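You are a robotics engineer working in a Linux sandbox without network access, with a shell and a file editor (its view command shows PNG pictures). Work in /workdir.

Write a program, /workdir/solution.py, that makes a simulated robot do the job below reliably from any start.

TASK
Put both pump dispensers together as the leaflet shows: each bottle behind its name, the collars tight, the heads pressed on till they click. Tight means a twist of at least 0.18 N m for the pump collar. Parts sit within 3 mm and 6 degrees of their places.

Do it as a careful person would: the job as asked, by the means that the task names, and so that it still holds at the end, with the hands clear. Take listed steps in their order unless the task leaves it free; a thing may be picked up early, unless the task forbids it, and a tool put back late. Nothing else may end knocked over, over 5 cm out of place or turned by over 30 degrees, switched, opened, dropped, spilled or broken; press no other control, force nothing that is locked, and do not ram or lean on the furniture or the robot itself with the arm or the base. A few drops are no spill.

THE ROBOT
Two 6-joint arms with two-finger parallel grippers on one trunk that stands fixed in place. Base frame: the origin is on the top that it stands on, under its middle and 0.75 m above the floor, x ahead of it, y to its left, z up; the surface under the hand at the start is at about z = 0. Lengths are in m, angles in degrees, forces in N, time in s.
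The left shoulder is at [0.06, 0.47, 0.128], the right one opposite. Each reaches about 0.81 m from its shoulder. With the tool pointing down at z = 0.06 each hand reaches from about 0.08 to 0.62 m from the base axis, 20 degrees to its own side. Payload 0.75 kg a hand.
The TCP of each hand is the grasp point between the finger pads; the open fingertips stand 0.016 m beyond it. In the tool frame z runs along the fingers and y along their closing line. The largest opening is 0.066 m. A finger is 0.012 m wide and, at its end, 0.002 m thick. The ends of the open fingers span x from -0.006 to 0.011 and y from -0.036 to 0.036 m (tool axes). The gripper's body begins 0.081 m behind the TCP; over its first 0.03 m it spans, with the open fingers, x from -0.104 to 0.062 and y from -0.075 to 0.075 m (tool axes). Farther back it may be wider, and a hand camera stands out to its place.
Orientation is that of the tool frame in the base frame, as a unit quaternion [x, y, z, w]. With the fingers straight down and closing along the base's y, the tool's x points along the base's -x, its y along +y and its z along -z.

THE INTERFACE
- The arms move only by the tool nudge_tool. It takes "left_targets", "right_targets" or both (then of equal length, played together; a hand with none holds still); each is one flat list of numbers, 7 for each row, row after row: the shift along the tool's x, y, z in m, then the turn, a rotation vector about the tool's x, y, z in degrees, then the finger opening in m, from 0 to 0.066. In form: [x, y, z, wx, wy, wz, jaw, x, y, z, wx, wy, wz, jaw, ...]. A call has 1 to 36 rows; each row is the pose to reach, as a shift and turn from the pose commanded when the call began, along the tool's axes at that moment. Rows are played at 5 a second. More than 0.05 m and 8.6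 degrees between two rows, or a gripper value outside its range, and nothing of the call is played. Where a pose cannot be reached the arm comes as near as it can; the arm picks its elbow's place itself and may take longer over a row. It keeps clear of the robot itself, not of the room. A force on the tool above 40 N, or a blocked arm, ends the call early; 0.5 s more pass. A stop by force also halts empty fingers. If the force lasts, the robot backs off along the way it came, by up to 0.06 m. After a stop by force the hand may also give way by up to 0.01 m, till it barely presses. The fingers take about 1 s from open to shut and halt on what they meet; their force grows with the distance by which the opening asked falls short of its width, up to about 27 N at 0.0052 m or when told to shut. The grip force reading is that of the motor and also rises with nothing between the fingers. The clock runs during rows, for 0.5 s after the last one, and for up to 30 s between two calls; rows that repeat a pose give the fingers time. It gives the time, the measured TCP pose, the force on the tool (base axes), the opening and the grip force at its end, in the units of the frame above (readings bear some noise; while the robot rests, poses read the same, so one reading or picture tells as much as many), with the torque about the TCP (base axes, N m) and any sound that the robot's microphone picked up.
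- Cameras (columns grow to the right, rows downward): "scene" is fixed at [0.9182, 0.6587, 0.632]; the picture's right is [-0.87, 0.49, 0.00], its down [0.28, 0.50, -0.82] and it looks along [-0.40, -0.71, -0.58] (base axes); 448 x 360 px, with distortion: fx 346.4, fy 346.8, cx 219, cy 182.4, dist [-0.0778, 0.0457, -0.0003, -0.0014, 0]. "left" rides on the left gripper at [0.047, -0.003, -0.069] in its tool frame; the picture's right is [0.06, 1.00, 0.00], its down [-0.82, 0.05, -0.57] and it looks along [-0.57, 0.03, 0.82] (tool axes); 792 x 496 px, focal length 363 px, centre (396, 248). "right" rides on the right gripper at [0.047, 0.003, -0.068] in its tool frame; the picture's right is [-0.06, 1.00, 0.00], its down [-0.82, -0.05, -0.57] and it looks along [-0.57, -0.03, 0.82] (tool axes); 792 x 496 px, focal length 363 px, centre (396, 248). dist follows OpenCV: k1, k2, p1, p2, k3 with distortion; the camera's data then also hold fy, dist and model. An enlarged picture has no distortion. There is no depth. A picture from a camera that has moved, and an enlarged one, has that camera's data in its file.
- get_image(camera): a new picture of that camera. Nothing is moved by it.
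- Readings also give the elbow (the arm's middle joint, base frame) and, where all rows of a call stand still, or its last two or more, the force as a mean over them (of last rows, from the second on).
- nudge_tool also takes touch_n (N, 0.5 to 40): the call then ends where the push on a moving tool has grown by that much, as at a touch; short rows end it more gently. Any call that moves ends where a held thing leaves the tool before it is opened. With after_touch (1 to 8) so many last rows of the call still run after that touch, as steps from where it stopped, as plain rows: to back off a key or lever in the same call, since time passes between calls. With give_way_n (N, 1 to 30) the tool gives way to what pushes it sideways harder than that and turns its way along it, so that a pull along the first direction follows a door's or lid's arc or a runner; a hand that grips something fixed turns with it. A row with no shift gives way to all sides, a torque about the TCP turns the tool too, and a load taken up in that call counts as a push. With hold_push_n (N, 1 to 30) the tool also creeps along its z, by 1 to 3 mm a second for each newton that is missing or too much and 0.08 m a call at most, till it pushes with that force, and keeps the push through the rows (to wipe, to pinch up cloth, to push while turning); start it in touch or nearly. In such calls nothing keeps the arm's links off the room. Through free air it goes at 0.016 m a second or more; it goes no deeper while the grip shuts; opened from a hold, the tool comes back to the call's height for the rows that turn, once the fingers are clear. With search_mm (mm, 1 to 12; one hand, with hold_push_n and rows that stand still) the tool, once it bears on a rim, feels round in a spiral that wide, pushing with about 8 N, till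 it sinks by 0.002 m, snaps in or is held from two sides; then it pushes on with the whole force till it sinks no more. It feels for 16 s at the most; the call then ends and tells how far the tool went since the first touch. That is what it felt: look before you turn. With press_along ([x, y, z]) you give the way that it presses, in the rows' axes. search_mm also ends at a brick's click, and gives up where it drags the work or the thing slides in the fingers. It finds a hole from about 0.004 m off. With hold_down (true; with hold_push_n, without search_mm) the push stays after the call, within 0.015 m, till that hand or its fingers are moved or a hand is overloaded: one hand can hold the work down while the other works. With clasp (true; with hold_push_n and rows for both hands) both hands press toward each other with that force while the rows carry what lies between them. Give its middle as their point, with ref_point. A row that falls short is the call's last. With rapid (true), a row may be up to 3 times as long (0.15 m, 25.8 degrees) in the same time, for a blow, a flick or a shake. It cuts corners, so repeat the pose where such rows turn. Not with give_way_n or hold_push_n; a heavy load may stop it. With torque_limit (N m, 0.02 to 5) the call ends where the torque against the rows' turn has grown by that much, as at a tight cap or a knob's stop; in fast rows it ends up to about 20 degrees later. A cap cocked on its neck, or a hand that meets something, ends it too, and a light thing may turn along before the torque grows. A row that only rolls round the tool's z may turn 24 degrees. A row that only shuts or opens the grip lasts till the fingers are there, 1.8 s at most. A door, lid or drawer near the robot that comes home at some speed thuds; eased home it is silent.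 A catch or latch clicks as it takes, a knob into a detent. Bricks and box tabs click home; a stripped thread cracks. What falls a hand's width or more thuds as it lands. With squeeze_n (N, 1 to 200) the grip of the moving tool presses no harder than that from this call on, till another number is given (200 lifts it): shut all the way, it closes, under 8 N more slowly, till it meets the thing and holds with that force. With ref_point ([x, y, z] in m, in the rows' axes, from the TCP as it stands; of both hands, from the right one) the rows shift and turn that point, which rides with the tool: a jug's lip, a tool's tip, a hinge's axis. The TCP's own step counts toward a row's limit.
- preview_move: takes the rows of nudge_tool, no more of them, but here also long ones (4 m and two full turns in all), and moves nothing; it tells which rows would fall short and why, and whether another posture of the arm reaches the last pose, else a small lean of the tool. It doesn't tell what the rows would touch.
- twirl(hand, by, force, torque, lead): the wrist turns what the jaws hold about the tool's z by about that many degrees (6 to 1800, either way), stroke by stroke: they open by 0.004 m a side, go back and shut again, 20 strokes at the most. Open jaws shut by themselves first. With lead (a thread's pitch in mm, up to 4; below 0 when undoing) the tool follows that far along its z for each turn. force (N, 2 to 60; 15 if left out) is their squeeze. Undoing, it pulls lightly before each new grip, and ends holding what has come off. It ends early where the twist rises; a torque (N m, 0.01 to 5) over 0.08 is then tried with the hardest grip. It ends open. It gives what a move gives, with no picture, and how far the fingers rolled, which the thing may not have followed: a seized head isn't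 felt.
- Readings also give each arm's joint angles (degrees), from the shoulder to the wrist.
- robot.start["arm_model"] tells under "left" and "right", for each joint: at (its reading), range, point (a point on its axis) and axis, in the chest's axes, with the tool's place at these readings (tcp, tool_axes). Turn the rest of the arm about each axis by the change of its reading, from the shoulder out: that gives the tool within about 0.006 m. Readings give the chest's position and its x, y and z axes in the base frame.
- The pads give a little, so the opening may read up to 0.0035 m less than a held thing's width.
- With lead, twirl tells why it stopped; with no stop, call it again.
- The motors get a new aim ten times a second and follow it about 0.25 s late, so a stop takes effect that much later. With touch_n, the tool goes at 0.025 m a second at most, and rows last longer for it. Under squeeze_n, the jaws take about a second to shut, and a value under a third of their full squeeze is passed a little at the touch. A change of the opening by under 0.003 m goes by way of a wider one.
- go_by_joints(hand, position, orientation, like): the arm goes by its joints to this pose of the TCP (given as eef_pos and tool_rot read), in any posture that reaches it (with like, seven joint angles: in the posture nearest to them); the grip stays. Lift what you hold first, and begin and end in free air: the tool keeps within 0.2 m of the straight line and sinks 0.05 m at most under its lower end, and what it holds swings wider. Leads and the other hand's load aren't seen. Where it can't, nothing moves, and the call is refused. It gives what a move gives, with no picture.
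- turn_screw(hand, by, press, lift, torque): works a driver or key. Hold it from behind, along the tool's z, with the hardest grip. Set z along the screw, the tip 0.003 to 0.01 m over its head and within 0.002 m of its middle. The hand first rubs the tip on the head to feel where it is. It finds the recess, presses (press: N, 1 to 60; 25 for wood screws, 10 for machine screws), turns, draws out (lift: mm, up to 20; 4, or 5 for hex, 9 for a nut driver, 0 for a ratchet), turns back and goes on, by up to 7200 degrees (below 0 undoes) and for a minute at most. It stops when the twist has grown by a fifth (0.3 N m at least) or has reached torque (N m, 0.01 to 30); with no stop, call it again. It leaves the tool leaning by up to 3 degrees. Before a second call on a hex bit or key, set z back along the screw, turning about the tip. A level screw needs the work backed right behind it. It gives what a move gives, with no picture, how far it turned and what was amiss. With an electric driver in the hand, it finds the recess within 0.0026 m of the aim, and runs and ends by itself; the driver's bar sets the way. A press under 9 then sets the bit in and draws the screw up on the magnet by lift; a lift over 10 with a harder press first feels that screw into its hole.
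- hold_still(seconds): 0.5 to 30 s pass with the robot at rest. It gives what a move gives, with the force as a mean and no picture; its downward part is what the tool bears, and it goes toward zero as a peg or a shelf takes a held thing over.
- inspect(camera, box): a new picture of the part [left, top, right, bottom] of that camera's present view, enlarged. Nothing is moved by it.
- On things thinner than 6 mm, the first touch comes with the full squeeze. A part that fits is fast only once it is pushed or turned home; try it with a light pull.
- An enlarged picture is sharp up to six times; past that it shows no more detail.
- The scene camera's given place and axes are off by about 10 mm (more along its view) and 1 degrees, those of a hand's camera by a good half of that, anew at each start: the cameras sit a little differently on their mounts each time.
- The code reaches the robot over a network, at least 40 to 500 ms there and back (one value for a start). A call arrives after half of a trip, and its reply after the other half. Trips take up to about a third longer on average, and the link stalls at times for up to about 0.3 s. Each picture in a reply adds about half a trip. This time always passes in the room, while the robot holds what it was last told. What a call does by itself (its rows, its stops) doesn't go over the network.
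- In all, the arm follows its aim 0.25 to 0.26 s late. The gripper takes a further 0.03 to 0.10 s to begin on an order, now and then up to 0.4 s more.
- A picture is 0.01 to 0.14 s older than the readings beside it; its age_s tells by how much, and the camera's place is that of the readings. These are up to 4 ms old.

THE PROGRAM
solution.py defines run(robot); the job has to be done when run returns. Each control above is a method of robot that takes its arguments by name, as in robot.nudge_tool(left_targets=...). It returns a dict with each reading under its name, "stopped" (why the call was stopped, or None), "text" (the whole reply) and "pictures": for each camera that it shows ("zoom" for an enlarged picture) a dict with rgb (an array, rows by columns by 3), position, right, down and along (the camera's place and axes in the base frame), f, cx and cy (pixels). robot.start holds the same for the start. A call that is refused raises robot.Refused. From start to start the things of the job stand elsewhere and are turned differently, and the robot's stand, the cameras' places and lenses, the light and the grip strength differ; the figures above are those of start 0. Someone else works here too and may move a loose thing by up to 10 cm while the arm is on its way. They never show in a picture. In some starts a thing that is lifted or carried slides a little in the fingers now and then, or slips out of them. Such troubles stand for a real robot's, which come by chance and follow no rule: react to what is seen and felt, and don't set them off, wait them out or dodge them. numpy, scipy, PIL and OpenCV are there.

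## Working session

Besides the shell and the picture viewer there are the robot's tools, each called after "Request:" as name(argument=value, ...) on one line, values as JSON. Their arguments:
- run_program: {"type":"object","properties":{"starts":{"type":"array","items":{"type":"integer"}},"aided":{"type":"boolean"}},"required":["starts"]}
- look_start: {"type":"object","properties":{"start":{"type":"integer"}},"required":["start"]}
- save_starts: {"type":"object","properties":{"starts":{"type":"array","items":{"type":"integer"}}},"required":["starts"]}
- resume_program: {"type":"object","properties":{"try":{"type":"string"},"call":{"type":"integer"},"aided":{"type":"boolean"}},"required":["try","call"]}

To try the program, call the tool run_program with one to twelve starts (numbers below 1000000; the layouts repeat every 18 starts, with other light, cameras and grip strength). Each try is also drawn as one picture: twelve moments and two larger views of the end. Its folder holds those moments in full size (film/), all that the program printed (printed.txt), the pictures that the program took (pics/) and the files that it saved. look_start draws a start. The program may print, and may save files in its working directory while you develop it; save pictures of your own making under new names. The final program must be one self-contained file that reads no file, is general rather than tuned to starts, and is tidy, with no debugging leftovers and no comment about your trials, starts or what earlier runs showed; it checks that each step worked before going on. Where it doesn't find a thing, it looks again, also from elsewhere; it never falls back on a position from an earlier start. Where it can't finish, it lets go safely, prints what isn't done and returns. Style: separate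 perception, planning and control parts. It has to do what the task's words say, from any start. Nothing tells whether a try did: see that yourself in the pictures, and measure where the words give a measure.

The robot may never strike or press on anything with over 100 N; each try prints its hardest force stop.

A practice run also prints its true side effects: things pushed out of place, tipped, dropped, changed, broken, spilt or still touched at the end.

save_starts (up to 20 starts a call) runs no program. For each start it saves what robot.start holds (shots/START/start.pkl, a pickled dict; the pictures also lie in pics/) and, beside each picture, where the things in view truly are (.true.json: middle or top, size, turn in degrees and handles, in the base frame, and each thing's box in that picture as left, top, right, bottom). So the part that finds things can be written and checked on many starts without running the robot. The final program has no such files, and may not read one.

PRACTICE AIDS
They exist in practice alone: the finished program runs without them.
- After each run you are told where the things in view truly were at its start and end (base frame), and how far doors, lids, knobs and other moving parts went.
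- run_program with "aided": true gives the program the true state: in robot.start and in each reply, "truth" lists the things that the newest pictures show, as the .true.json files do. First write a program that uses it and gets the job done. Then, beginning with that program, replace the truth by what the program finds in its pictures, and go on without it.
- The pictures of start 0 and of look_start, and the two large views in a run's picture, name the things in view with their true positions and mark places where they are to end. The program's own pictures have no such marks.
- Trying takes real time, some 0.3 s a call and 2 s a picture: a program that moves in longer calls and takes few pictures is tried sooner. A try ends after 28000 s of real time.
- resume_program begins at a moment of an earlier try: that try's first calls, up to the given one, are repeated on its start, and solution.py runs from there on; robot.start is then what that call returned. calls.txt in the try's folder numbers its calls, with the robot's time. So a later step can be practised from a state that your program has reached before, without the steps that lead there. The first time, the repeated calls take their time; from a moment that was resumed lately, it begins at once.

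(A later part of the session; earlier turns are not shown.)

```bash
cd /workdir/dev && cat src/i_skills.py
```

```text
# --------------------------------------------------------------------------
# Control: what one hand does with its tray and its dispenser
# --------------------------------------------------------------------------

SLOW, GENTLE, FIRM = 4, 14, 200
TIGHT = 0.25
ROUGHLY = {"across": 1.1, "rise": 2.5, "angle": 2, "tries": 4}

# The spout's weight tends to tip the piston over on its spring. These are ways to rock it away from the spout:
# each step gives the push in N, the lean, the pivot's height over the piston's foot, and the lift.
ROCKINGS = (((0, 0, 0, 2), (0, 3, 38, 2), (3, 3, 38, 0), (1, 1.5, 0, 0)),
            ((2, 5, 0, 0), (1, 3, 0, 0)),
            ((1, 9, 0, 0), (1, 5, 0, 0)),
            ((4, 4, 0, 0), (4, 9, 0, 0), (1, 2, 0, 0)))
RIGHTING = ((1, 0, 0, 0),)


class Hand:
    """An arm with its camera, and the steps that it can take."""

    def __init__(self, robot, side, assembly):
        self.side, self.inward, self.assembly = side, -SIDES[side], assembly
        self.arm = Arm(robot, side)
        self.camera = HandCamera(robot, self.arm)
        self.bench = Bench(self.camera, assembly)
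        self.fitted = assembly.fitted[side]
        self.threaded = self.tight = self.straight = False
        self.taken_from = None
        self.rockings = 0

    # ---- getting about

    def over(self, x, outward, z, heading, tilt):
        """A tool pose that is given alike for both hands: y counts outward, the heading inward."""
        return Pose((x, -self.inward * outward, z), tool_axes(self.inward * heading, tilt))

    def travel(self, goal, jaw=None):
        hanging = self.bench.load.grip if self.bench.load else 0
        self.arm.go(*plan_route(self.arm.model, self.arm.pose, goal, self.bench.bulk(), hanging), jaw=jaw, rest=2)

    def look_at(self, point, swerve=0, distance=290):
        self.travel(plan_look(self.arm.model, self.camera.mount, point, swerve * self.inward, distance, self.bench.bulk()),
                    JAW_OPEN)

    def park(self):
        self.travel(self.over(450, 290, 260 if self.bench.load else 200, 25, 12))
        self.arm.take_command()

    def carries(self):
        return self.bench.holds() and self.bench.load not in self.fitted

    def let_go(self):
        """Frees the fingers; a part that they hold goes back to where it was taken."""
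        if self.carries():
            tool = self.taken_from @ self.bench.held.inverse()
            above = tool.raised(self.bench.load.lift)
            self.travel(above)
            self.arm.settle(above, self.bench.held.p, across=1.5, rise=3, angle=2, tries=4)
            self.arm.go(tool.raised(1), speed=6)
            self.arm.settle(tool.raised(0.5), self.bench.held.p, across=1, angle=2, tries=4)
        self.release()

    def release(self):
        if self.bench.load:
            self.bench.note_release()
        self.arm.set_jaw(min(self.arm.gap + 17, JAW_OPEN))

    # ---- finding things

    def wake(self):
        self.arm.take_command()
        self.arm.go(Pose((430, self.arm.pose.p[1], 250), tool_axes(0, 0)), self.over(450, 290, 250, 0, -10))

    def learn_mount(self):
        for x, heading in ((450, 60), (430, 90), (480, 30)):
            self.arm.go(self.over(x, 220, 200, heading, -5), jaw=12)
            shots = []
            for jaw in (12, 36, JAW_OPEN):
                self.arm.set_jaw(jaw)
                shots.append((self.camera.picture(), self.arm.gap))
            if self.camera.find_mount(shots) > 0.55:
                return
        raise Trouble(f"the {self.side} camera does not show its fingers")

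    def survey_tray(self):
        """Finds the tray, and learns the arm's errors by looking at it from several places."""
        for x, outward in ((450, 290), (430, 230), (480, 350)):
            self.arm.go(self.over(x, outward, 250, 0, -10), jaw=JAW_OPEN, rest=2)
            if self.bench.see_tray(Pose((x - 10, -self.inward * (outward + 40), TRAY_TOP)), 110, range(-32, 33, 4)):
                break
        else:
            raise Trouble(f"the {self.side} tray is not to be seen")
        for ahead, heading, tilt, distance in ((130, -30, 0, 270), (170, 15, 15, 330), (110, 65, -5, 280)):
            point, axes = self.bench.tray @ (ahead, 50 * self.inward, 20), tool_axes(self.inward * heading, tilt)
            self.arm.go(Pose(point - axes @ (self.camera.mount @ (UP * distance)), axes), rest=2)
            self.bench.see_tray(self.bench.tray, 18, (-2, 0, 2))

    def find_holder(self):
        """The holder's pose, once two looks in a row agree on it; None if they never do."""
        point, last = self.bench.holder.p if self.bench.holder else np.array([520.0, 0, 0]), None
        for swerve, elsewhere in zip((-20, 0, -30, 15, -10, 0), ((600, 0), (450, 0), (520, 90), (520, -90), (520, 0)) * 2):
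            self.look_at(point, swerve, 330)
            pose = self.bench.search_holder()
            if pose and last and np.abs(pose.step_from(last)).max() < 5:
                return pose
            point, last = pose.p if pose else np.array([*elsewhere, 0.0]), pose
        return None

    def size_up_holder(self):
        self.look_at(self.bench.holder.p)
        self.bench.level_by_holder()

    def size_up_part(self, kind, swerve=0):
        """Looks at a part from where all of it shows; tells whether it is where it was last seen."""
        self.look_at(self.bench.loose[kind] @ (UP * kind.height / 2), swerve, 200)
        return self.bench.see_part(kind, 10, 12)

    def find_part(self, kind):
        """Searches from several places, till the part shows at the same spot twice."""
        centre = self.bench.loose[kind].p * (1, 1, 0)
        for swerve, shift in ((0, (0, 0)), (-50, (0, 0)), (40, (0, 0)), (0, (70, 0)), (0, (0, 70)), (0, (0, -70))):
            self.look_at(centre + (*shift, 0), swerve, 280)
            if self.bench.search_part(kind) and self.size_up_part(kind, swerve / 2):
                return self.bench.lost.discard(kind)
        raise Trouble(f"the {kind.name} is not to be seen")

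    # ---- taking a part

    def reach_for(self, kind):
        """Brings the open fingers round a part; tells whether it was where it was last seen."""
        arm, bench, gap = self.arm, self.bench, min(kind.width + 26, JAW_OPEN)
        if kind is BOTTLE and not self.size_up_part(kind):
            return False
        axes = plan_grip(arm.model, kind, bench.loose[kind], bench.seat(kind), bench.bulk(kind), gap)

        def grip():
            return pinching(bench.loose[kind] @ (UP * kind.grip), axes)

        self.travel(grip().raised(35), gap)
        if not bench.see_part(kind, 12, 12 * (kind is HEAD)):
            return False
        arm.go(grip().raised(25), grip().raised(2), speed=15)
        if not bench.see_part(kind, 3, 0):
            return False
        arm.settle(grip(), across=1.0, rise=0.9, angle=1.5)
        return True

    def take(self, kind):
        if kind in self.bench.lost or not self.reach_for(kind):
            self.find_part(kind)
            if not self.reach_for(kind):
                raise Trouble(f"the {kind.name} does not stay where it was seen")
        self.arm.set_jaw(0, squeeze_n=FIRM if kind in (BOTTLE, BARREL, COLLAR, HEAD) else GENTLE)
        if abs(self.arm.gap + 1 - kind.width) > 4:
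            raise Trouble(f"the fingers missed the {kind.name}")
        self.taken_from, self.arm.heard = self.bench.loose.pop(kind), ""
        self.bench.note_grip(kind, self.taken_from)
        self.arm.go(self.arm.pose.raised(kind.lift), speed=10, rest=0)

    # ---- putting it in

    def holding_at(self, twist, height):
        """The tool's pose that has the held part at a height over its seat."""
        return self.bench.seat(self.bench.load).turned(twist).raised(height) @ self.bench.held.inverse()

    def line_up(self, kind, twist):
        """Brings the held part to the mouth of its seat; a long one hides that, so the first look is from aside."""
        arm, bench = self.arm, self.bench
        clear = self.assembly.top(self.side) - kind.seat
        aside = np.array([-10, -75 * self.inward, -10]) * (kind.grip > 50)
        self.travel(arm.model.eased(self.holding_at(twist, clear + 22).shifted(aside)))
        bench.see_seat(20)
        arm.go(arm.model.eased(self.holding_at(twist, clear + 12)), self.holding_at(twist, clear + 4), speed=15)
        bench.see_seat(3)
        if kind is COLLAR:
            self.centre(twist, clear + 4, **ROUGHLY)
            self.lower(twist, clear - 12)
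        if clear > kind.entry + 8:
            arm.go(self.holding_at(twist, kind.entry + 4), speed=12)
            bench.see_seat(3)
        self.centre(twist, kind.entry + 3)

    def centre(self, twist, height, **tolerances):
        """Settles the held part at a height over its seat, most exactly where it passes the narrows."""
        narrows = (BARREL.grip - height) * (self.bench.load is BARREL)
        self.arm.settle(self.holding_at(twist, height), self.bench.held @ (UP * narrows), **tolerances)

    def lower(self, twist, height):
        """Lowers the held part to a height over its seat, and stirs it where it catches."""
        arm, kind, foot, goal = self.arm, self.bench.load, self.bench.held.p, self.holding_at(twist, height)
        gap = arm.gap
        arm.go(goal, speed=4)
        for radius in (1.5, 3.0):
            left = -arm.miss(goal, foot)[2]
            if left > 3.5:
                circle = [about_z(angle) @ (radius, 0, left - 3) for angle in range(0, 361, 45)]
                arm.go(*[goal.shifted(shift).turned(2 * shift[1]) for shift in circle], goal, speed=4, force=-1.5 * UP)
        if -arm.miss(goal, foot)[2] > 3.5 or abs(arm.gap - gap) > 1:
            arm.go(self.holding_at(twist, max(height, kind.entry) + 15), speed=6)
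            if kind is BOTTLE:
                self.let_go()
            raise Trouble(f"the {kind.name} does not go in")

    def leaning_back(self, twist, height, lean, pivot):
        """As holding_at, with the part leaning away from the spout's side, about a point."""
        return self.holding_at(twist, height).swung(-lean * self.bench.seat(HEAD).R[:, 1], pivot)

    def fit(self, kind):
        twist = plan_fit(self.arm.model, kind, self.bench.held, self.bench.seat(kind))[0]
        self.line_up(kind, twist)
        for height in np.arange(kind.entry - 7, kind.release + 3, -11):
            self.lower(twist, height)
            self.centre(twist, height, **ROUGHLY)
        self.lower(twist, kind.release)
        if kind is SPRING:
            self.prop_spring(twist)
        if kind is HEAD:
            self.press_on()
            self.rock(RIGHTING)
        self.withdraw()

    def withdraw(self):
        self.release()
        self.arm.go(self.arm.model.eased(self.arm.pose.raised(30)), speed=15, rest=2)

    def prop_spring(self, twist):
        """Sets the spring's foot against the bore on the spout's side, so that it cannot lean that way later."""
        seat = self.bench.seat(SPRING)
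        goal = self.leaning_back(twist, SPRING.release, 2, seat.p + UP * SPRING.release).shifted(1.3 * seat.R[:, 0])
        self.arm.settle(goal, self.bench.held.p, across=0.5, rise=1.5, tries=4)

    def press_on(self):
        """Brings the head, with the piston's tip in it, onto the collar's axis, and presses ever harder till it clicks."""
        arm, bench = self.arm, self.bench
        bench.see_seat(3)
        height = bench.rise(HEAD, arm.pose @ bench.held) - 0.4
        arm.settle(self.holding_at(0, height), bench.held.p, across=0.5, angle=0.8)
        for push in (7, 11, 15, 19, 24):
            try:
                arm.go(self.holding_at(0, 2), force=-push * UP, rest=3)
            finally:
                if "snap" in arm.heard or "click" in arm.heard:
                    self.fitted.append(HEAD)
            if HEAD in self.fitted:
                return arm.go(self.holding_at(0, 0), force=-UP)
        arm.go(self.holding_at(0, HEAD.entry + 10), speed=6)
        raise Trouble("the head does not click")

    def rock(self, steps):
        arm, bench = self.arm, self.bench
        bench.see_seat(3)
        height = bench.rise(HEAD, arm.pose @ bench.held)
        for push, lean, pivot, lift in steps:
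            arm.go(self.leaning_back(0, height + lift, lean, bench.seat(PISTON).p + UP * pivot),
                   speed=3, force=-push * UP, rest=2)
        bench.see_seat(3)
        arm.settle(self.leaning_back(0, height - 0.4, steps[-1][1], bench.seat(PISTON).p), bench.held.p,
                   across=0.5, angle=0.8, tries=6)

    def hover(self, kind, swerve):
        """Brings the open hand over a fitted part; with no swerve, a hand that is there stays as it is."""
        point = self.bench.seat(kind) @ (UP * (kind.release + kind.grip + 30))
        if swerve or level_length(self.arm.pose @ PINCH - point) > 20:
            self.travel(pinching(point, tool_axes(self.arm.model.heading_to(point) + swerve, 25)), JAW_OPEN)

    def check(self, kind, limit=3.5):
        """Makes sure that a part sits on its seat, and gives its pose; if it does not, it counts as loose again."""
        for swerve in (0, -25, 25):
            self.hover(kind, swerve)
            pose = self.bench.see_fitted(kind)
            if pose and -6 < self.bench.rise(kind, pose) < limit:
                return pose
        self.reject(kind, pose)

    def reject(self, kind, pose=None):
        if not self.threaded:
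            self.fitted.remove(kind)
            self.bench.loose[kind] = pose or self.bench.seat(kind)
        raise Trouble(f"the {kind.name} does not sit in its place")

    def turn_collar(self, rise=-np.inf):
        """Turns the collar stroke by stroke, down to a height or till two strokes in a row have met the twist."""
        arm, bench, gap = self.arm, self.bench, COLLAR.width + 15
        pose, bulk = self.check(COLLAR, COLLAR.release + 4), bench.bulk()
        point = pose @ (UP * COLLAR.grip)
        stroke = plan_stroke(arm.model, point, bulk[level_length(bulk - point) > 35], gap)
        arm.go(arm.model.eased(pinching(point + UP * 20, stroke[len(stroke) // 2])), jaw=gap, rest=1)
        way_back, stops = stroke[:len(stroke) // 2:3], 0
        for _ in range(400 // len(stroke) + 4):
            arm.go(*[pinching(point, axes) for axes in way_back[::-1]], rest=2)
            pose = bench.see_fitted(COLLAR)
            if not pose:
                raise Trouble("the collar does not show between the fingers")
            point, way_back = pose @ (UP * COLLAR.grip), stroke[::3]
            arm.settle(pinching(point, stroke[0]), across=1.2, rise=2, angle=2, tries=3)
            arm.set_jaw(0, squeeze_n=20)
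            self.threaded = True
            try:
                arm.go(*[pinching(point, axes) for axes in stroke[1:]], force=-2 * UP, torque_limit=TIGHT)
                stops = 0
            except Stopped as stop:
                way_back = [axes for axes in way_back if rotvec_of(axes @ arm.pose.R.T)[2] > -8]
                stops += "torque" in str(stop)
            arm.set_jaw(gap)
            self.tight = stops >= 2 and bench.rise(COLLAR, pose) < 3
            if self.tight or bench.rise(COLLAR, pose) < rise:
                return arm.go(arm.model.eased(arm.pose.raised(45)), speed=15, rest=2)
        raise Trouble("the collar does not get tight")

    def take_fitted(self, kind, height, squeeze):
        """Takes hold of a part on its seat, at a height over its foot."""
        arm, bench, gap = self.arm, self.bench, kind.width + 24
        seat, bulk = bench.seat(kind), bench.bulk()
        axes = plan_regrip(arm.model, seat.raised(height), bulk[level_length(bulk - seat.p) > 46], gap)
        self.travel(pinching(seat @ (UP * height), axes).raised(25), gap)
        pose = bench.see_fitted(kind)
        if not pose:
            raise Trouble(f"the {kind.name} does not show between the fingers")
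        grip = pinching(pose @ (UP * height), axes)
        arm.go(grip.raised(20), grip.raised(1), speed=15)
        arm.settle(grip, across=1.2, rise=1.5, angle=1.5, tries=3)
        arm.set_jaw(0, squeeze_n=squeeze)
        bench.note_grip(kind, pose)

    def lever_barrel(self):
        """Levers the barrel toward the spout with the piston, so that the collar's hole will prop the stem upright."""
        arm, bench = self.arm, self.bench
        self.take_fitted(PISTON, PISTON.grip + 3, GENTLE)
        seat, height = bench.seat(PISTON), bench.rise(PISTON, arm.pose @ bench.held)
        for lean, lift in ((MOST_LEAN, 1.5), (3, 0.5)):
            arm.go(self.leaning_back(0, height + lift, lean, seat.p).shifted(3 * seat.R[:, 0]), speed=2, rest=2)
        self.withdraw()

    def add(self, kind):
        """Takes the leaflet's step for one part, from whatever state that part is in."""
        if kind not in self.fitted:
            if not self.bench.load:
                self.take(kind)
            self.fit(kind)
        if kind is COLLAR and not self.tight:
            self.turn_collar(rise=5)
            self.lever_barrel()
            self.turn_collar()
        if kind not in HIDDEN:
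            self.check(kind)
        elif "thud" in self.arm.heard:
            self.reject(kind)

    def straighten(self):
        """Looks whether the head stands straight, and rocks it upright if it does not."""
        self.look_at(self.bench.seat(COLLAR) @ (UP * COLLAR.height), distance=190)
        flaw = self.bench.see_head()
        worst = max(level_length(flaw) / 2, level_length(flaw[3:]) / 3, abs(flaw[5]) / 3.5)
        self.straight = worst < 1 + 0.05 * self.rockings
        if not self.straight:
            self.rockings += 1
            self.take_fitted(HEAD, HEAD.grip, FIRM)
            tipped = flaw[3:] @ self.bench.seat(HEAD).R[:, 1] > 0
            self.rock(ROCKINGS[(self.rockings - 1) % len(ROCKINGS)] if tipped else RIGHTING)
            self.withdraw()

    # ---- sliding the holder

    def grip_holder(self, handle):
        arm, bench, clear = self.arm, self.bench, handle.tool.shifted(handle.retreat)
        self.travel(bench.holder @ clear, handle.gap)
        bench.see_holder(self.camera.view(), 20)
        arm.go(bench.holder @ clear, bench.holder @ handle.tool, speed=12)
        arm.settle(bench.holder @ handle.tool, across=2, rise=2, angle=2, tries=3)
        for squeeze in (SLOW, FIRM):
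            arm.set_jaw(0, squeeze_n=squeeze)
        if abs(arm.gap + 1 - handle.width) > 4:
            raise Trouble("the fingers missed the holder")

    def slide(self, handle, goal):
        arm, bench = self.arm, self.bench
        hold = bench.holder.standing(0).inverse() @ arm.pose
        arm.drag(goal @ hold)
        bench.holder = (arm.pose @ hold.inverse()).standing(0)
        for jaw in (0, handle.gap):
            arm.set_jaw(jaw)
        arm.go(arm.pose.shifted(bench.holder.R @ handle.retreat), speed=15, rest=2)
        bench.see_holder(self.camera.view(), 30)
```

```bash
cd /workdir/dev && cat src/j_job.py && cat src/c_things.py
```

```text
# --------------------------------------------------------------------------
# The job
# --------------------------------------------------------------------------

TRIES = 6


class Job:
    def __init__(self, robot):
        self.robot, self.assembly = robot, Assembly()
        self.hands = {side: Hand(robot, side, self.assembly) for side in SIDES}
        self.holder = None          # where the holder is
        self.home = None            # where it stood before it was first slid
        self.place = WORK_PLACE     # where it is wanted

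    def free_hands(self):
        return [hand for hand in self.hands.values() if not hand.bench.load]

    def note_holder(self, pose):
        self.holder = pose.standing(0)
        for hand in self.hands.values():
            hand.bench.holder = self.holder

    def find_holder(self):
        for hand in self.free_hands():
            pose = hand.find_holder()
            hand.park()
            if pose:
                return self.note_holder(pose)
        raise Trouble("the holder is not to be seen")

    def bring_holder(self):
        """Slides the holder to where it is wanted, in as many stages as the arms' reach asks for."""
        for attempt in range(TRIES):
            way = self.place.step_from(self.holder)
            if level_length(way) < 15 + attempt and abs(way[5]) < 12 + attempt / 2:
                return
            bulk = np.vstack([hand.bench.bulk(HOLDER) for hand in self.hands.values()])
            side, handle, share = plan_slide({hand.side: hand.arm.model for hand in self.free_hands()},
                                             self.assembly, self.holder, self.place, bulk)
            hand = self.hands[side]
            try:
                hand.grip_holder(handle)
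                self.home = self.home or hand.bench.holder.standing(0)
                hand.slide(handle, self.holder.stepped(way * share))
                self.note_holder(hand.bench.holder)
                hand.park()
            except Trouble:
                hand.release()
                hand.park()
                self.find_holder()
        raise Trouble("the holder does not slide to its place")

    def read_names(self):
        """Gives each hand the pocket whose name plate has the colour of its bottle; else the leaflet's order holds."""
        right, left = (self.hands[side].bench for side in ("right", "left"))
        if right.bottle_tints and left.bottle_tints:
            wanted = unit(np.mean(right.bottle_tints, 0) - np.mean(left.bottle_tints, 0))
            far_side = name_contrast(scene_view(self.robot, self.holder.p, 150), self.holder)
            facing, contrast = max((far_side, right.names, left.names), key=lambda seen: abs(seen[1] @ wanted))
            if abs(contrast @ wanted) > 0.08:
                self.assembly.assign(facing, contrast @ wanted < 0)

    def sort_out(self, hand, trouble, afresh):
        if afresh or not hand.carries():
            hand.let_go()
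        hand.park()
        if isinstance(trouble, HolderMoved):
            self.find_holder()
            self.bring_holder()

    def insist(self, hand, step, *arguments):
        """Takes a step, and after any trouble sorts things out and takes it again."""
        trouble = None
        for attempt in range(TRIES):
            try:
                if trouble:
                    self.sort_out(hand, trouble, afresh=attempt == TRIES // 2)
                step(*arguments)
                return hand.park()
            except Trouble as newest:
                trouble = newest
        raise trouble

    def assemble(self):
        for hand in self.hands.values():
            hand.wake()
        for hand in self.hands.values():
            hand.learn_mount()
            hand.survey_tray()
        self.find_holder()
        self.bring_holder()
        for hand in self.hands.values():
            self.insist(hand, hand.size_up_holder)
        self.read_names()
        for kind, hand in itertools.product(KINDS, self.hands.values()):
            self.insist(hand, hand.add, kind)

    def clear_hands(self):
        for hand in self.hands.values():
            if hand.bench.tray and (hand.bench.load or abs(hand.arm.pose.p[1]) < 250 or hand.arm.pose.p[2] < 170):
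                hand.let_go()
                hand.park()

    def return_holder(self):
        """Slides the holder back to where it stood, stopping a little short so that the heads stay in reach."""
        if self.home:
            way = WORK_PLACE.step_from(self.home)
            self.place = self.home.shifted(unit(way[:3]) * min(level_length(way), 22)).turned(np.clip(way[5], -10, 10))
            self.bring_holder()

    def straighten_heads(self):
        """Goes from head to head, till both are found straight in the same round."""
        hands = [hand for hand in self.hands.values() if HEAD in hand.fitted]
        for hand in hands:
            self.insist(hand, hand.size_up_holder)
        for _ in range(2 * TRIES):
            for hand in hands:
                self.insist(hand, hand.straighten)
            if all(hand.straight for hand in hands):
                return

    def undone(self):
        steps = []
        for side, hand in self.hands.items():
            steps += [f"fitting the {side} {kind.name}" for kind in KINDS if kind not in hand.fitted]
            steps += [f"tightening the {side} collar"] * (not hand.tight)
            steps += [f"setting the {side} head straight"] * (not hand.straight)
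        return steps


def run(robot):
    job = Job(robot)
    for stage in (job.assemble, job.clear_hands, job.return_holder, job.straighten_heads, job.clear_hands):
        try:
            stage()
        except (Trouble, robot.Refused) as trouble:
            print(f"Gave up: {trouble}.")
    if job.undone():
        print(f"Not done: {', '.join(job.undone())}.")
# --------------------------------------------------------------------------
# The things of the kit. Each has its origin in the middle of its foot.
# --------------------------------------------------------------------------

SIDES = {"right": -1, "left": 1}
SIGNS = list(itertools.product((-1, 1), repeat=2))
TRAY_TOP, TRAY_LOW, TRAY_HIGH = 8.0, (-52.2, -51.9), (262.3, 152.1)
POCKET_Y, POCKET_IN, POCKET_LIP, POCKET_OUT, POCKET_FLOOR, POCKET_TOP = 45.8, 25.5, 27.6, 32.7, 12.0, 38.0


def rectangle(x0, x1, y0, y1, z, out=1.0, up=1.0, trim=0.0):
    """The four level edges of a rectangle, as Lines and Rods take them."""
    y0, y1 = sorted((y0, y1))
    return ([((x0 + trim, y, z), (x1 - trim, y, z), (0, way * out, up)) for y, way in ((y0, -1), (y1, 1))]
            + [((x, y0 + trim, z), (x, y1 - trim, z), (way * out, 0, up)) for x, way in ((x0, -1), (x1, 1))])


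def column(radius, low, high, at=(0, 0, 0)):
    """Points on the side of an upright cylinder."""
    angles = np.linspace(0, 2 * np.pi, max(6, int(radius)), endpoint=False)
    return np.array([(radius * np.cos(a), radius * np.sin(a), z)
                     for a in angles for z in np.linspace(low, high, 2 + int((high - low) / 12))]) + at


@dataclass(eq=False)
class Kind:
    name: str
    shape: Shape
    bulk: np.ndarray    # points on its surface, to keep the hand clear of it
    home: tuple         # where its foot is on the tray: ahead of the bottle, inward, up
    width: float        # across the place where it is gripped
    grip: float         # height of that place
    seat: float         # height of its foot over the bottle's foot when it is in place
    entry: float        # height over its seat at which it enters its narrow fit
    release: float      # height over its seat down to which the hand brings it
    period: float = 0   # the turn after which it fits again; 0 if it is round
    lift: float = 20    # how far it has to rise to be clear of its stand

    @property
    def height(self):
        return self.bulk[:, 2].max()


BOTTLE_LABEL = Shape([Print([((25.25, -18, z), (25.25, 18, z), (1, 0, 0)) for z in (43.5, 65.5)]
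                            + [((25.25, y, 43.5), (25.25, y, 65.5), (1, 0, 0)) for y in (-18, 18)])], 1.7)
BOTTLE = Kind(
    "bottle",
    Shape([Lathe([(14.35, 88), (16.5, 88), (16.5, 104, 0.7), (14.35, 104, 0.7)]),
           Rods([((17.9 * a, 17.9 * b, 4), (17.9 * a, 17.9 * b, 72), (a, b, 0)) for a, b in SIGNS], 6.8),
           Rods(rectangle(-22, 22, -22, 22, 76.2, up=0.6, trim=4), 3),
           Block((-25, -18, 0), (25, 18, 76)), Block((-18, -25, 0), (18, 25, 76)), Block((-22, -22, 0), (22, 22, 78))]
          + [Placed(BOTTLE_LABEL, Pose(R=about_z(angle))) for angle in (0, 90, 180, 270)], 1.7),
    np.vstack([column(30, 0, 80), column(16.5, 88, 104)]),
    home=(0, 0, 0), width=33, grip=97, seat=0, entry=26, release=0.5, period=90)
SEAL = Kind(
    "seal",
    Shape([Lathe([(10.85, 0), (11.5, 0), (12.65, 0.45, 0), (12.65, 5.65), (16.1, 5.65, 0.8), (16.1, 10, 0.8),
                  (11.8, 10, 0), (10.85, 8.9, 0)])], 1.5),
    column(16.1, 0, 10), home=(-10, 100, 0), width=32, grip=9.3, seat=98.3, entry=6, release=0.5)
BARREL = Kind(
    "barrel",
    Shape([Lathe([(7.95, 60), (10.5, 60), (10.5, 97.9), (16.1, 97.9, 0.7), (16.1, 107, 0.7), (9.9, 107, 0),
                  (7.95, 104.9, 0)])], 1.5),
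    np.vstack([column(4, 0, 50), column(10.5, 50, 90), column(16.1, 98, 107)]),
    home=(85, 0, 0), width=32, grip=104, seat=10.4, entry=52, release=0.5, lift=85)
BALL = Kind(
    "ball", Shape([Sphere(5.9, (0, 0, 5.9))], 0.8),
    column(5.9, 0, 11.8), home=(60, 100, 13), width=12, grip=5.6, seat=67, entry=50.5, release=51.5)
SPRING = Kind(
    "spring", Shape([Coil(6.62, 0.78, [(0.25, 0.82), (0.547, 0.82), (5.95, 24.26), (6.25, 24.26)])], 1.2),
    column(7.4, 0, 25), home=(135, 100, 0), width=15, grip=19, seat=79.5, entry=38, release=26.5)
PISTON = Kind(
    "piston",
    Shape([Lathe([(0, 0), (7.66, 0, 0), (7.66, 10.36, 0), (5.35, 10.36), (5.35, 35.4, 0), (3.93, 35.4),
                  (3.93, 42.36, 0), (2.5, 44, 0), (0, 44)])], 1.0),
    np.vstack([column(7.7, 0, 10), column(5.4, 20, 44)]),
    home=(155, 0, 0), width=10.7, grip=29, seat=105, entry=12.5, release=1)
COLLAR = Kind(
    "collar", Shape([Lathe([(6.6, 0), (20.3, 0, 0.6), (20.3, 28, 0.6), (6.6, 28, 0)])], 1.5),
    column(20.4, 0, 28), home=(216.8, 100, 0), width=41, grip=19, seat=93, entry=32, release=9)
HEAD = Kind(
    "head",
    Shape([Lathe([(0, 0), (12.17, 0, 0.4), (12.17, 19.8, 0), (10.42, 22, 0), (0, 22)]),
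           Rods([((12, 3.23 * a, 16 + 1.9 * b), (42.9, 3.23 * a, 16 + 1.9 * b), (0, a, b)) for a, b in SIGNS]
                + [((42.9, -3, 16 + 1.9 * b), (42.9, 3, 16 + 1.9 * b), (1, 0, b)) for b in (-1, 1)], 1),
           Block((0, -3.8, 13.5), (43.5, 3.8, 18.5))], 1.2),
    np.vstack([column(12.2, 0, 22)] + [column(4.2, 13, 19, (x, 0, 0)) for x in (20, 30, 40)]),
    home=(213, 0, 0), width=24.4, grip=14, seat=140, entry=9, release=5, period=360)
KINDS = (BOTTLE, SEAL, BARREL, BALL, SPRING, PISTON, COLLAR, HEAD)
HIDDEN = (BALL, SPRING)
GUIDES = {SEAL: BOTTLE, BARREL: SEAL, BALL: BARREL, SPRING: BARREL, PISTON: BARREL, COLLAR: BARREL, HEAD: COLLAR}
STANDS = {BARREL: (11.05, 15.2, 74), BALL: (2, 5.55, 13.9), PISTON: (8.55, 12.3, 8.2)}


def home_on_tray(kind, inward):
    return Pose(np.multiply(kind.home, (1, inward, 1)))


def tray_shape(inward):
    """The bare tray, whose origin is on its top, under the bottle."""
    solids = [Rods(rectangle(TRAY_LOW[0], TRAY_HIGH[0], TRAY_LOW[1] * inward, TRAY_HIGH[1] * inward, -2.85), 2.85)]
    for kind, (bore, radius, height) in STANDS.items():
        solids.append(Lathe([(bore, 0), (radius, 0), (radius, height, 0.4), (bore, height, 0.4)],
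                            home_on_tray(kind, inward).p * (1, 1, 0)))
    return Shape(solids, 3.0)


def stand_bulk(kind, inward):
    _, radius, height = STANDS[kind]
    return column(radius, 0, height, home_on_tray(kind, inward).p * (1, 1, 0))


def holder_shape():
    """The holder, with its pockets along y and its labels toward x."""
    inner, lip, out = POCKET_IN, POCKET_LIP, POCKET_OUT
    solids = [Rods(rectangle(-37.4, 37.4, -84.9, 84.9, 7.9), 5.1), Block((-41, -88.5, 0), (41, 88.5, 7))]
    for y in (-POCKET_Y, POCKET_Y):
        solids.append(Lines(rectangle(-out, out, y - out, y + out, POCKET_TOP)
                            + rectangle(-inner, inner, y - inner, y + inner, POCKET_TOP - 2, -1, 0.3, 1)
                            + rectangle(-lip, lip, y - lip, y + lip, POCKET_TOP, -0.3, 1, 3)
                            + [((a * out, y + b * out, 13), (a * out, y + b * out, 36), (a, b, 0)) for a, b in SIGNS]))
        for way in (-1, 1):
            solids += [Block((way * (inner + 1), y - out, 0), (way * out, y + out, POCKET_TOP - 1)),
                       Block((-out, y + way * (inner + 1), 0), (out, y + way * out, POCKET_TOP - 1))]
    return Shape(solids, 4.0)


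HOLDER = holder_shape()
HOLDER_BULK = np.vstack([grid((32, 8), (32, 8), (0, 1)) + (0, y, POCKET_TOP) for y in (-POCKET_Y, POCKET_Y)]
                        + [grid((40, 20), (90, 15), (0, 1)) + UP * POCKET_FLOOR])
NAME_PLATE = grid((0, 1), (22, 2), (5, 1)) + (POCKET_OUT, 0, 24.5)


class Assembly:
    """The holder with what each hand has put into it so far, in the holder's frame."""

    def __init__(self):
        self.pockets = {side: Pose((0, way * POCKET_Y, POCKET_FLOOR)) for side, way in SIDES.items()}
        self.fitted = {side: [] for side in SIDES}

    def assign(self, facing, crossed):
        """Notes which way the names face, and whether the right hand's name is the second of them."""
        for side, way in SIDES.items():
            self.pockets[side] = Pose(R=about_z(facing)) @ Pose((0, (-way if crossed else way) * POCKET_Y, POCKET_FLOOR))

    def seat(self, side, kind):
        return self.pockets[side].raised(kind.seat)

    def top(self, side):
        """How high a dispenser has grown, over its pocket's floor."""
        return max([POCKET_TOP - POCKET_FLOOR] + [kind.seat + kind.height for kind in self.fitted[side]])

    def parts(self):
        return [(side, kind) for side, kinds in self.fitted.items() for kind in kinds if kind not in HIDDEN]

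    def shape(self, without=None):
        return Shape([HOLDER] + [Placed(kind.shape, self.seat(side, kind))
                                 for side, kind in self.parts() if (side, kind) != without], 3.0)

    def bulk(self):
        return np.vstack([HOLDER_BULK] + [self.seat(side, kind) @ kind.bulk for side, kind in self.parts()])


def finger_edges(gap):
    """The sharp edges of both fingers, in the tool's frame."""
    y = gap / 2 - 0.1
    lines = np.array([((8.51, y + 2.91, 13.87), (15.71, y + 18.75, -22.13), (1, 1, 0)),
                      ((8.11, y, 15.87), (-1.73, y, 15.98), (0, -1, 1)),
                      ((-1.73, y, 15.98), (-23.87, y + 6.24, -44.02), (-1, -1, 0))])
    return Shape([Lines(np.vstack([lines, lines * (1, -1, 1)]))], 1.5)


def finger_corners(gap, way):
    corners = np.array([(8.2, 2, 16), (8.2, 0, 16), (-1.7, 0, 16), (-1.7, 2, 16), (19.2, 26.2, -39), (19.2, 6, -39),
                        (-32.8, 8.8, -69), (-32.8, 40, -69), (10, 47, -60)])
    return (corners + (0, gap / 2, 0)) * (1, way, 1)
```

```bash
cd /workdir/dev && cat src/h_arm.py && cat src/g_planning.py && cat z_tip.py && cat bo2.py && cat mk.sh
```

```text
# --------------------------------------------------------------------------
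# Control: moving a soft arm with friction in its joints
# --------------------------------------------------------------------------

ROW_SHIFT, ROW_TURN, ROWS_PER_CALL = 48.0, 8.3, 36
JOINT_STIFFNESS = np.radians([43, 265, 227, 78, 37, 10.4])


class Arm:
    """One arm: where it is, where it has been told to be, and the rows that move it."""

    def __init__(self, robot, side):
        self.robot, self.side = robot, side
        self.nominal, self.model = Kinematics(side), Kinematics(side)
        self.aim = None
        self.jaw = JAW_OPEN
        self.bias = np.zeros(6)
        self.heard = ""
        self.read(robot.start)

    @property
    def pose(self):
        return self.model.pose(self.joints)

    def read(self, reply):
        mirror = -SIDES[self.side]
        joints = np.delete(reply[f"{self.side}_joint angles"], 2) * [mirror, 1, 1, mirror, 1, mirror]
        told = Pose(1000 * np.asarray(reply[f"{self.side}_eef_pos"]),
                    Rotation.from_quat(reply[f"{self.side}_tool_rot"]).as_matrix())
        trust = 1 / np.repeat([0.1, 0.05], 3)
        slopes = self.nominal.jacobian(joints) * trust[:, None]
        self.joints = joints + np.linalg.solve(slopes.T @ slopes + np.eye(6) / 0.03 ** 2,
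                                               slopes.T @ (trust * told.step_from(self.nominal.pose(joints))))
        self.gap = 1000 * reply[f"{self.side}_finger_gap"]
        self.heard += " ".join(line for line in reply.get("text", "").splitlines() if line.startswith("heard"))
        self.force = np.asarray(reply[f"{self.side}_ft_force"], float)
        self.torque = np.asarray(reply[f"{self.side}_wrist_torque"], float)

    def lag(self, joints, ways=0):
        """How far each joint stays off its command: its sag under gravity, and friction against the way it moves."""
        tool, points, axes = self.nominal.chain(joints)
        load = sum(mass * np.cross(place - points, -UP) * (np.arange(6) < carriers)[:, None]
                   for mass, place, carriers in ((1.45, points[2], 2), (0.4, points[3], 3), (0.22, tool.p, 6)))
        sag = (load * axes).sum(1) * 0.00981 / JOINT_STIFFNESS
        return self.bias + sag - ways * (np.array([0.28, 0.4, 0.3, 0.09, 0.08, 0.22]) + 0.27 * np.abs(sag))

    def take_command(self):
        """Gives the arm a known command, from which all later rows are reckoned."""
        self.bias = np.zeros(6)
        self.aim = np.clip(self.joints - self.lag(self.joints), JOINT_LOW - 5, JOINT_HIGH)
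        command = self.nominal.pose(self.aim)
        self.read(self.robot.go_by_joints(hand=self.side, position=(command.p / 1000).tolist(),
                                          orientation=Rotation.from_matrix(command.R).as_quat().tolist()))

    def rows_between(self, start, end):
        step = self.nominal.pose(end).step_from(self.nominal.pose(start))
        if np.linalg.norm(step[:3]) < ROW_SHIFT and np.linalg.norm(step[3:]) < ROW_TURN:
            return [end]
        return self.rows_between(start, (start + end) / 2) + self.rows_between((start + end) / 2, end)

    def play(self, aims, rest=0, **options):
        """Plays joint commands, each in as many rows as it needs, and then `rest` rows that stand still."""
        track = [self.aim]
        for aim in np.clip(aims, JOINT_LOW - 5, JOINT_HIGH + 1.5):
            track += self.rows_between(track[-1], aim)
        track = track[1:] + track[-1:] * rest
        while track:
            back, rows = self.nominal.pose(self.aim).inverse(), []
            for aim in track[:ROWS_PER_CALL]:
                step = back @ self.nominal.pose(aim)
                if np.linalg.norm(rotvec_of(step.R)) > 170:
                    break
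                rows.append([*step.p / 1000, *rotvec_of(step.R), np.clip(self.jaw / 1000, 0, 0.066)])
            reply = self.robot.nudge_tool(**{f"{self.side}_targets": np.ravel(rows).tolist()}, **options)
            self.read(reply)
            self.aim, track = track[len(rows) - 1], track[len(rows):]
            if "commanded pose is now" in reply["text"]:
                self.take_command()
            if reply["stopped"]:
                raise Stopped(f"a move was stopped ({reply['stopped']})")

    def strain(self, joints, force):
        """How far the joints must be commanded beyond their places for the fingertips to press with a force."""
        return np.degrees(np.dot(force, self.model.jacobian(joints, PINCH)[:3])) / 1000 / JOINT_STIFFNESS

    def aims_through(self, poses, speed, force):
        """Joint commands that draw the tool along straight lines through the poses, at `speed` mm a row."""
        path, start = [self.joints], self.pose
        for pose in poses:
            step = pose.step_from(start)
            count = max(np.linalg.norm(step[:3]) / speed, np.linalg.norm(step[3:]) / 7)
            path += [self.model.joints(start.stepped(step * share)) for share in np.linspace(0, 1, int(count) + 2)[1:]]
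            start = pose
        aims, ways = [], np.zeros(6)
        for before, joints in zip(path, path[1:]):
            ways = np.clip(ways + (joints - before) / 0.08, -1, 1)
            aims.append(joints - self.lag(joints, ways) + self.strain(joints, force))
        return aims

    def go(self, *poses, speed=38.0, jaw=None, rest=1, force=(0, 0, 0), **options):
        if self.model.margin(poses[-1]) < -8:
            raise Trouble(f"the {self.side} arm does not reach that far")
        self.jaw = self.jaw if jaw is None else jaw
        self.play(self.aims_through(poses, speed, force), rest, **options)

    def set_jaw(self, jaw, **options):
        """Opens or shuts the fingers, with the arm slack where it stands."""
        self.jaw = jaw
        self.play([self.joints - self.lag(self.joints)], rest=2 if jaw else 5, **options)

    def miss(self, goal, point=PINCH):
        """The shift of a point of the tool, and the turn, that are left to the goal."""
        return (goal @ Pose(point)).step_from(self.pose @ Pose(point))

    def drag(self, goal):
        """Takes the tool to a goal against the friction of what it holds."""
        self.go(goal, speed=10, force=5 * unit(self.miss(goal)[:3] * (1, 1, 0)))
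        for _ in range(4):
            miss = self.miss(goal)
            if np.hypot(*miss[:2]) < 5 and abs(miss[5]) < 2.5:
                return
            aim = self.aim + np.clip(self.model.joints(goal) - self.joints, -1.5, 1.5)
            self.play(np.linspace(self.aim, aim, 3)[1:], rest=1)

    def settle(self, goal, point=PINCH, across=0.7, rise=1.2, angle=1.2, tries=12):
        """Brings a point of the tool exactly to its goal, moving as few joints as the tolerances allow."""
        trust = 1 / np.array([0.55 * across, 0.55 * across, rise, angle, angle, angle])
        urge = np.zeros(6)
        for attempt in range(tries + 1):
            miss = self.miss(goal, point)
            worst = max(level_length(miss) / across, abs(miss[2]) / rise, np.linalg.norm(miss[3:]) / (1.3 * angle))
            there = worst < 1 + 0.1 * max(attempt - 5, 0)
            if there or attempt == tries:
                return there
            slopes = self.model.jacobian(self.joints, point) * trust[:, None]
            for used in ([3], [4], [1], [3, 4], [1, 4], [1, 3], [3, 4, 5], [1, 3, 4, 5], [0, 3, 4, 5], [0, 1, 3, 4, 5],
                         [1, 2, 3, 4, 5], [0, 1, 2, 3, 4, 5]):
                change = np.zeros(6)
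                change[used] = np.linalg.lstsq(slopes[:, used], miss * trust, rcond=None)[0]
                if np.linalg.norm(miss * trust - slopes @ change) < 0.95:
                    break
            change /= max(1, np.abs(change).max() / 5)
            before, ways = self.joints, np.sign(change) * (np.abs(change) > 0.04)
            urge *= urge * ways > 0
            self.play([before + change - self.lag(before + change, ways) + urge], rest=1)
            moved = self.joints - before
            self.bias += 0.3 * (np.abs(moved) > 0.15) * (self.joints - self.aim - self.lag(self.joints, np.sign(moved)))
            stuck = moved * ways < 0.4 * np.abs(change)
            urge = np.where(stuck, np.clip(urge + 0.1 * ways + 0.3 * change, -0.8, 0.8), 0)


# --------------------------------------------------------------------------
# Planning: grips that can be reached and leave room for the hand
# --------------------------------------------------------------------------

WORK_PLACE = Pose((445, -5, 0))
MOST_LEAN = 13      # how far a fitted piston is ever leant back


def box_corners(low, high):
    return np.array(list(itertools.product(*zip(low, high))), float)


HAND_BODY = [box_corners((-104, -35, -130), (30, 35, -81)), box_corners((-35, -70, -111), (25, 70, -69)),
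             box_corners((25, -22, -111), (64, 22, -62))]
BODY_FACES = [ConvexHull(corners).equations for corners in HAND_BODY]
FINGER_FACES = ConvexHull(finger_corners(0, 1)).equations


def pinching(point, axes):
    """The tool's pose with the middle of its fingertips at a point."""
    return Pose(point - axes @ PINCH, axes)


def room_for_hand(tool, gap, bulk):
    """About how far the hand stays from these points, and its body from the trays."""
    local = tool.inverse() @ bulk
    beside = np.column_stack([local[:, 0], np.abs(local[:, 1]) - gap / 2, local[:, 2]])
    gaps = [(points @ faces[:, :3].T + faces[:, 3]).max(1).min()
            for points, faces in [(beside, FINGER_FACES)] + [(local, faces) for faces in BODY_FACES]]
    return min(*gaps, (tool @ np.vstack(HAND_BODY))[:, 2].min() - TRAY_TOP)


def room_for_arm(model, tool):
    """About how far the arm and the hand stay from the strip behind the work, where the leaflet stands."""
    elbow, wrist = model.chain(model.joints(tool))[1][2:4]
    links = np.vstack([along(model.shoulder + UP * 35, elbow + UP * 35, 8), elbow, along(elbow, wrist, 8)])
    rooms = []
    for points, radius in ((links, 30), (tool @ np.vstack(HAND_BODY), 0)):
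        x, y, z = points.T
        rooms.append(np.max([z - 265, 0.95 * (x - 345) + 0.32 * z, np.abs(y + 35) - 295], axis=0).min() - radius)
    return min(rooms)


def shortfall(value, wanted):
    return max(0.0, wanted - value)


def clear_of(bulk, tool, hanging=0.0):
    """The pose, raised till the hand and what hangs from it pass over all that stands near."""
    top = bulk[level_length(bulk - tool.p) < 65, 2].max(initial=TRAY_TOP)
    tool = tool.raised(shortfall(tool.p[2], top + 33 + hanging))
    while room_for_hand(tool, JAW_OPEN, bulk) < 20:
        tool = tool.raised(10)
    return tool


def plan_route(model, start, goal, bulk, hanging):
    """Poses that lead up, across and down to a goal, no higher than the things on the way ask for."""
    step = goal.step_from(start)
    count = 2 + int(max(level_length(step) / 32, np.linalg.norm(step[3:]) / 25))
    poses = [clear_of(bulk, start.stepped(step * share * (1, 1, 0, 1, 1, 1)).raised(min(step[2], 0) * share), hanging)
             for share in np.linspace(0, 1, count)]
    heights = [pose.p[2] for pose in poses] + [goal.p[2]]
    ramps = [max(height - 35 * max(abs(i - k) - 1, 0) for k, height in enumerate(heights)) for i in range(count)]
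    return [model.eased(pose.raised(height - pose.p[2])) for pose, height in zip(poses, ramps)] + [goal]


def plan_look(model, mount, point, swerve, distance, bulk):
    """A tool pose whose camera shows a point from above, turned by about `swerve` from the arm's own heading."""
    sight, options = mount.p + about_y(-23) @ UP * distance, []
    for change, tilt in itertools.product(range(-45, 46, 15), range(-10, 36, 5)):
        axes = tool_axes(model.heading_to(point) + swerve + change, tilt)
        tool = clear_of(bulk, Pose(point - axes @ sight, axes))
        options.append((abs(change) / 5 + tilt / 3 + 2 * shortfall(model.margin(tool), 20)
                        + 4 * shortfall(room_for_arm(model, tool), 35), tool))
    return min(options, key=lambda option: option[0])[1]


def plan_fit(model, kind, held, seat):
    """The best turn on its seat for a part that is held so, and what speaks against it."""
    def askew(angle):
        return abs(wrap(bearing((seat.turned(angle) @ held.inverse()).R[:, 1]) - 90 - model.heading_to(seat.p)))

    angle = min(np.arange(0, 360, kind.period or 10), key=lambda angle: askew(angle) + kind.period / 2 * (angle > 0))
    above = seat.turned(angle).raised(max(45, 120 - kind.seat) if kind is not BOTTLE else 60) @ held.inverse()
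    return angle, askew(angle) / 8 + 2 * shortfall(model.margin(above), 15)


def plan_grip(model, kind, pose, seat, bulk, gap):
    """The tool's axes for taking a standing part."""
    point, options = pose @ (UP * kind.grip), []
    for tilt, swerve in itertools.product((16, 22, 28, 34, 40), range(-90, 91, 15)):
        tool = pinching(point, tool_axes(model.heading_to(point) + swerve, tilt))
        if min(model.margin(tool), model.margin(tool.raised(60))) > 0:
            cost = (abs(tilt - 22) / 2 + abs(swerve) / 7 + 0.5 * shortfall(model.joints(tool)[2], 62)
                    + 4 * shortfall(min(room_for_hand(tool, gap, bulk), room_for_arm(model, tool)), 12)
                    + plan_fit(model, kind, tool.inverse() @ pose, seat)[1])
            options.append((cost, tool.R))
    if not options:
        raise Trouble(f"the {kind.name} is out of reach")
    return min(options, key=lambda option: option[0])[1]


def plan_stroke(model, point, bulk, gap):
    """The tool's axes, step by step, for the longest clockwise turn about the vertical through a point."""
    def possible(axes):
        tool = pinching(point, axes)
        return model.margin(tool) > 14 and min(room_for_hand(tool, gap, bulk), room_for_arm(model, tool)) > 8

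    for tilt in (20, 26, 32):
        before, after = (list(itertools.takewhile(possible, (tool_axes(model.heading_to(point) + way * swerve, tilt)
                                                             for swerve in range(2, 70, 4)))) for way in (1, -1))
        if len(before + after) > 15:
            return before[::-1] + after
    raise Trouble("there is no room to turn the collar")


def plan_regrip(model, place, bulk, gap):
    """The tool's axes for taking hold of a fitted part from behind the spout, with room to lean it back."""
    options = []
    for tilt, swerve in itertools.product(range(18, 63, 4), range(-45, 46, 15)):
        grip = pinching(place.p, tool_axes(place.yaw + swerve, tilt))
        tools = [grip, grip.raised(25), grip.swung(-MOST_LEAN * place.R[:, 1], place.p)]
        room = min(min(room_for_hand(tool, gap, bulk), room_for_arm(model, tool)) for tool in tools)
        options.append((tilt / 2 + abs(swerve) / 6 + abs(wrap(place.yaw + swerve - model.heading_to(place.p))) / 7
                        + 3 * shortfall(min(map(model.margin, tools)), 15) + 4 * shortfall(room, 12), grip.R))
    return min(options, key=lambda option: option[0])[1]


@dataclass
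class Handle:
    """A grip by which the holder can be slid."""
    tool: Pose          # in the holder's frame
    width: float
    retreat: np.ndarray
    cost: float

    @property
    def gap(self):
        return min(self.width + 22, JAW_OPEN)


def holder_handles(assembly):
    """Across both middle walls or on a single wall where pockets are empty, else on the bottles' bodies."""
    filled = [assembly.pockets[side].p[1] for side, kinds in assembly.fitted.items() if kinds]
    low, wall = POCKET_TOP - 9, (POCKET_IN + POCKET_OUT) / 2
    if not filled:
        for tilt in range(20, 56, 5):
            yield Handle(pinching(UP * low, tool_axes(0, tilt)), 2 * (POCKET_Y - POCKET_IN), UP * 40, 0)
    for y, heading in itertools.product((-POCKET_Y, POCKET_Y), (-90, 0, 90)):
        if y in filled:
            for tilt in (55, 62, 70):
                yield Handle(pinching(np.array([0, y, POCKET_TOP + 26]), tool_axes(heading, tilt)), 50,
                             about_z(heading) @ (-60, 0, 25), 20)
        else:
            for way, tilt in itertools.product((-1, 1), range(20, 57, 6)):
                point = about_z(heading) @ (0, way * wall, low) + (0, y, 0)
                yield Handle(pinching(point, tool_axes(heading, tilt)), POCKET_OUT - POCKET_IN, UP * 40, 40)


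def plan_slide(models, assembly, holder, goal, bulk):
    """The side, the handle and the share of the way by which the holder is best brought toward a goal."""
    step, options, own = goal.step_from(holder), [], assembly.bulk()
    tall = np.vstack([own[own[:, 2] > 100], -UP * 100])
    for (side, model), handle in itertools.product(models.items(), holder_handles(assembly)):
        def tools(share):
            return [holder.stepped(step * share) @ handle.tool.shifted(way) for way in (0, handle.retreat)]

        def possible(share):
            return all(model.margin(tool) > 3 and np.abs(model.joints(tool)[[3, 5]]).max() < 125
                       and room_for_hand(tool, handle.gap, bulk) > 3 for tool in tools(share))

        if room_for_hand(handle.tool, handle.gap, tall) > 5:
            shares = list(itertools.takewhile(possible, np.linspace(0, 1, 11)))
            if len(shares) > 1:
                lever = abs(np.cross(unit(step[:3]), holder.R @ (handle.tool @ PINCH))[2])
                room = min(room_for_arm(model, tool) for share in shares for tool in tools(share))
                options.append((handle.cost + 0.5 * lever - 200 * shares[-1] + 10 * shortfall(room, 5)
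                                + shortfall(model.margin(holder @ handle.tool), 25), side, handle, shares[-1]))
    if not options:
        raise Trouble("the holder cannot be gripped where it stands")
    return min(options, key=lambda option: option[0])[1:]


_lever=Hand.lever_barrel
def lever(s,stroke):
    on=(int(REC.start['left_eef_pos'][0]*1e4)+(s.side=='left'))%2
    log('LEVER',s.side,on)
    if on:
        sj=Arm.set_jaw
        def sj2(a,jaw,**k):
            sj(a,jaw,**k); s.camera.picture(); p=s.bench.seat(HEAD).p
            log('   lever',jaw,'F',a.force,' '.join(k[:2]+truth(k,p)[4:] for k in('bottle','barrel','collar','piston','holder')))
        Arm.set_jaw=sj2
        try: _lever(s,stroke)
        finally: Arm.set_jaw=sj
Hand.lever_barrel=lever
def tipall(r,job):
    for h in job.hands.values():
        if HEAD in h.fitted:
            try:
                h.take_fitted_head(); a,b=h.arm,h.bench; b.see_seat(3); ht=b.rise(HEAD,a.pose@b.held)
                a.go(h.leaning_back(0,ht,-9,b.seat(PISTON).p),speed=3,force=-UP,rest=2); h.camera.picture(); x=tr(b)
                h.withdraw(); h.look_at(b.seat(COLLAR)@(UP*COLLAR.height),distance=190); REC.hold_still(seconds=10)
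                f=_seehead(b); log('TIPPED',h.side,f,tr(b),'HELD',x); h.park()
            except Trouble: pass
spy(Job,'straighten_heads',tipall)
import sys; run=sys.argv[1]; sys.argv=['x']
from fin import recs
import glob,re,numpy as np,collections
for d in sorted(glob.glob(f'/workdir/runs/{run}*')):
    A=collections.defaultdict(list); LV={m[2][0]:int(m[1]) for m in re.finditer(r'(\d+) +\d+ LEVER (\w+) 1',open(d+'/log.txt').read())}
    for r in recs(d):
        T=r[4].get('truth') or []
        for b in [t for t in T if 'bottle' in t['name'] and .0635<t['centre'][2]<.0645 and t['tilt']==0]:
            s='r' if 'soap' in b['name'] else 'l'
            if r[3].get('camera','x')[0]!=s: continue
            near={t['name'].split()[-1]:t for t in T if np.hypot(*np.subtract(t['centre'],b['centre'])[:2])<.025}
            if 'collar' in near and 'barrel' in near and 'head' not in near:
                if r[0]>LV.get(s,9999): A[s].append('LEV'); LV.pop(s)
                v=np.rint(np.subtract(near['barrel']['centre'],b['centre'])[:2]*1000)
                A[s].append('%d,%d'%tuple(v)+'^'*(near['collar']['centre'][2]>.135))
    for s in 'rl': print(d[-2:],s,*A[s])
#!/bin/bash
cd /workdir/dev; cat src/*.py wrap.py snap.py "$@" > ../solution.py; python3 -c "import ast;ast.parse(open('../solution.py').read())"
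```

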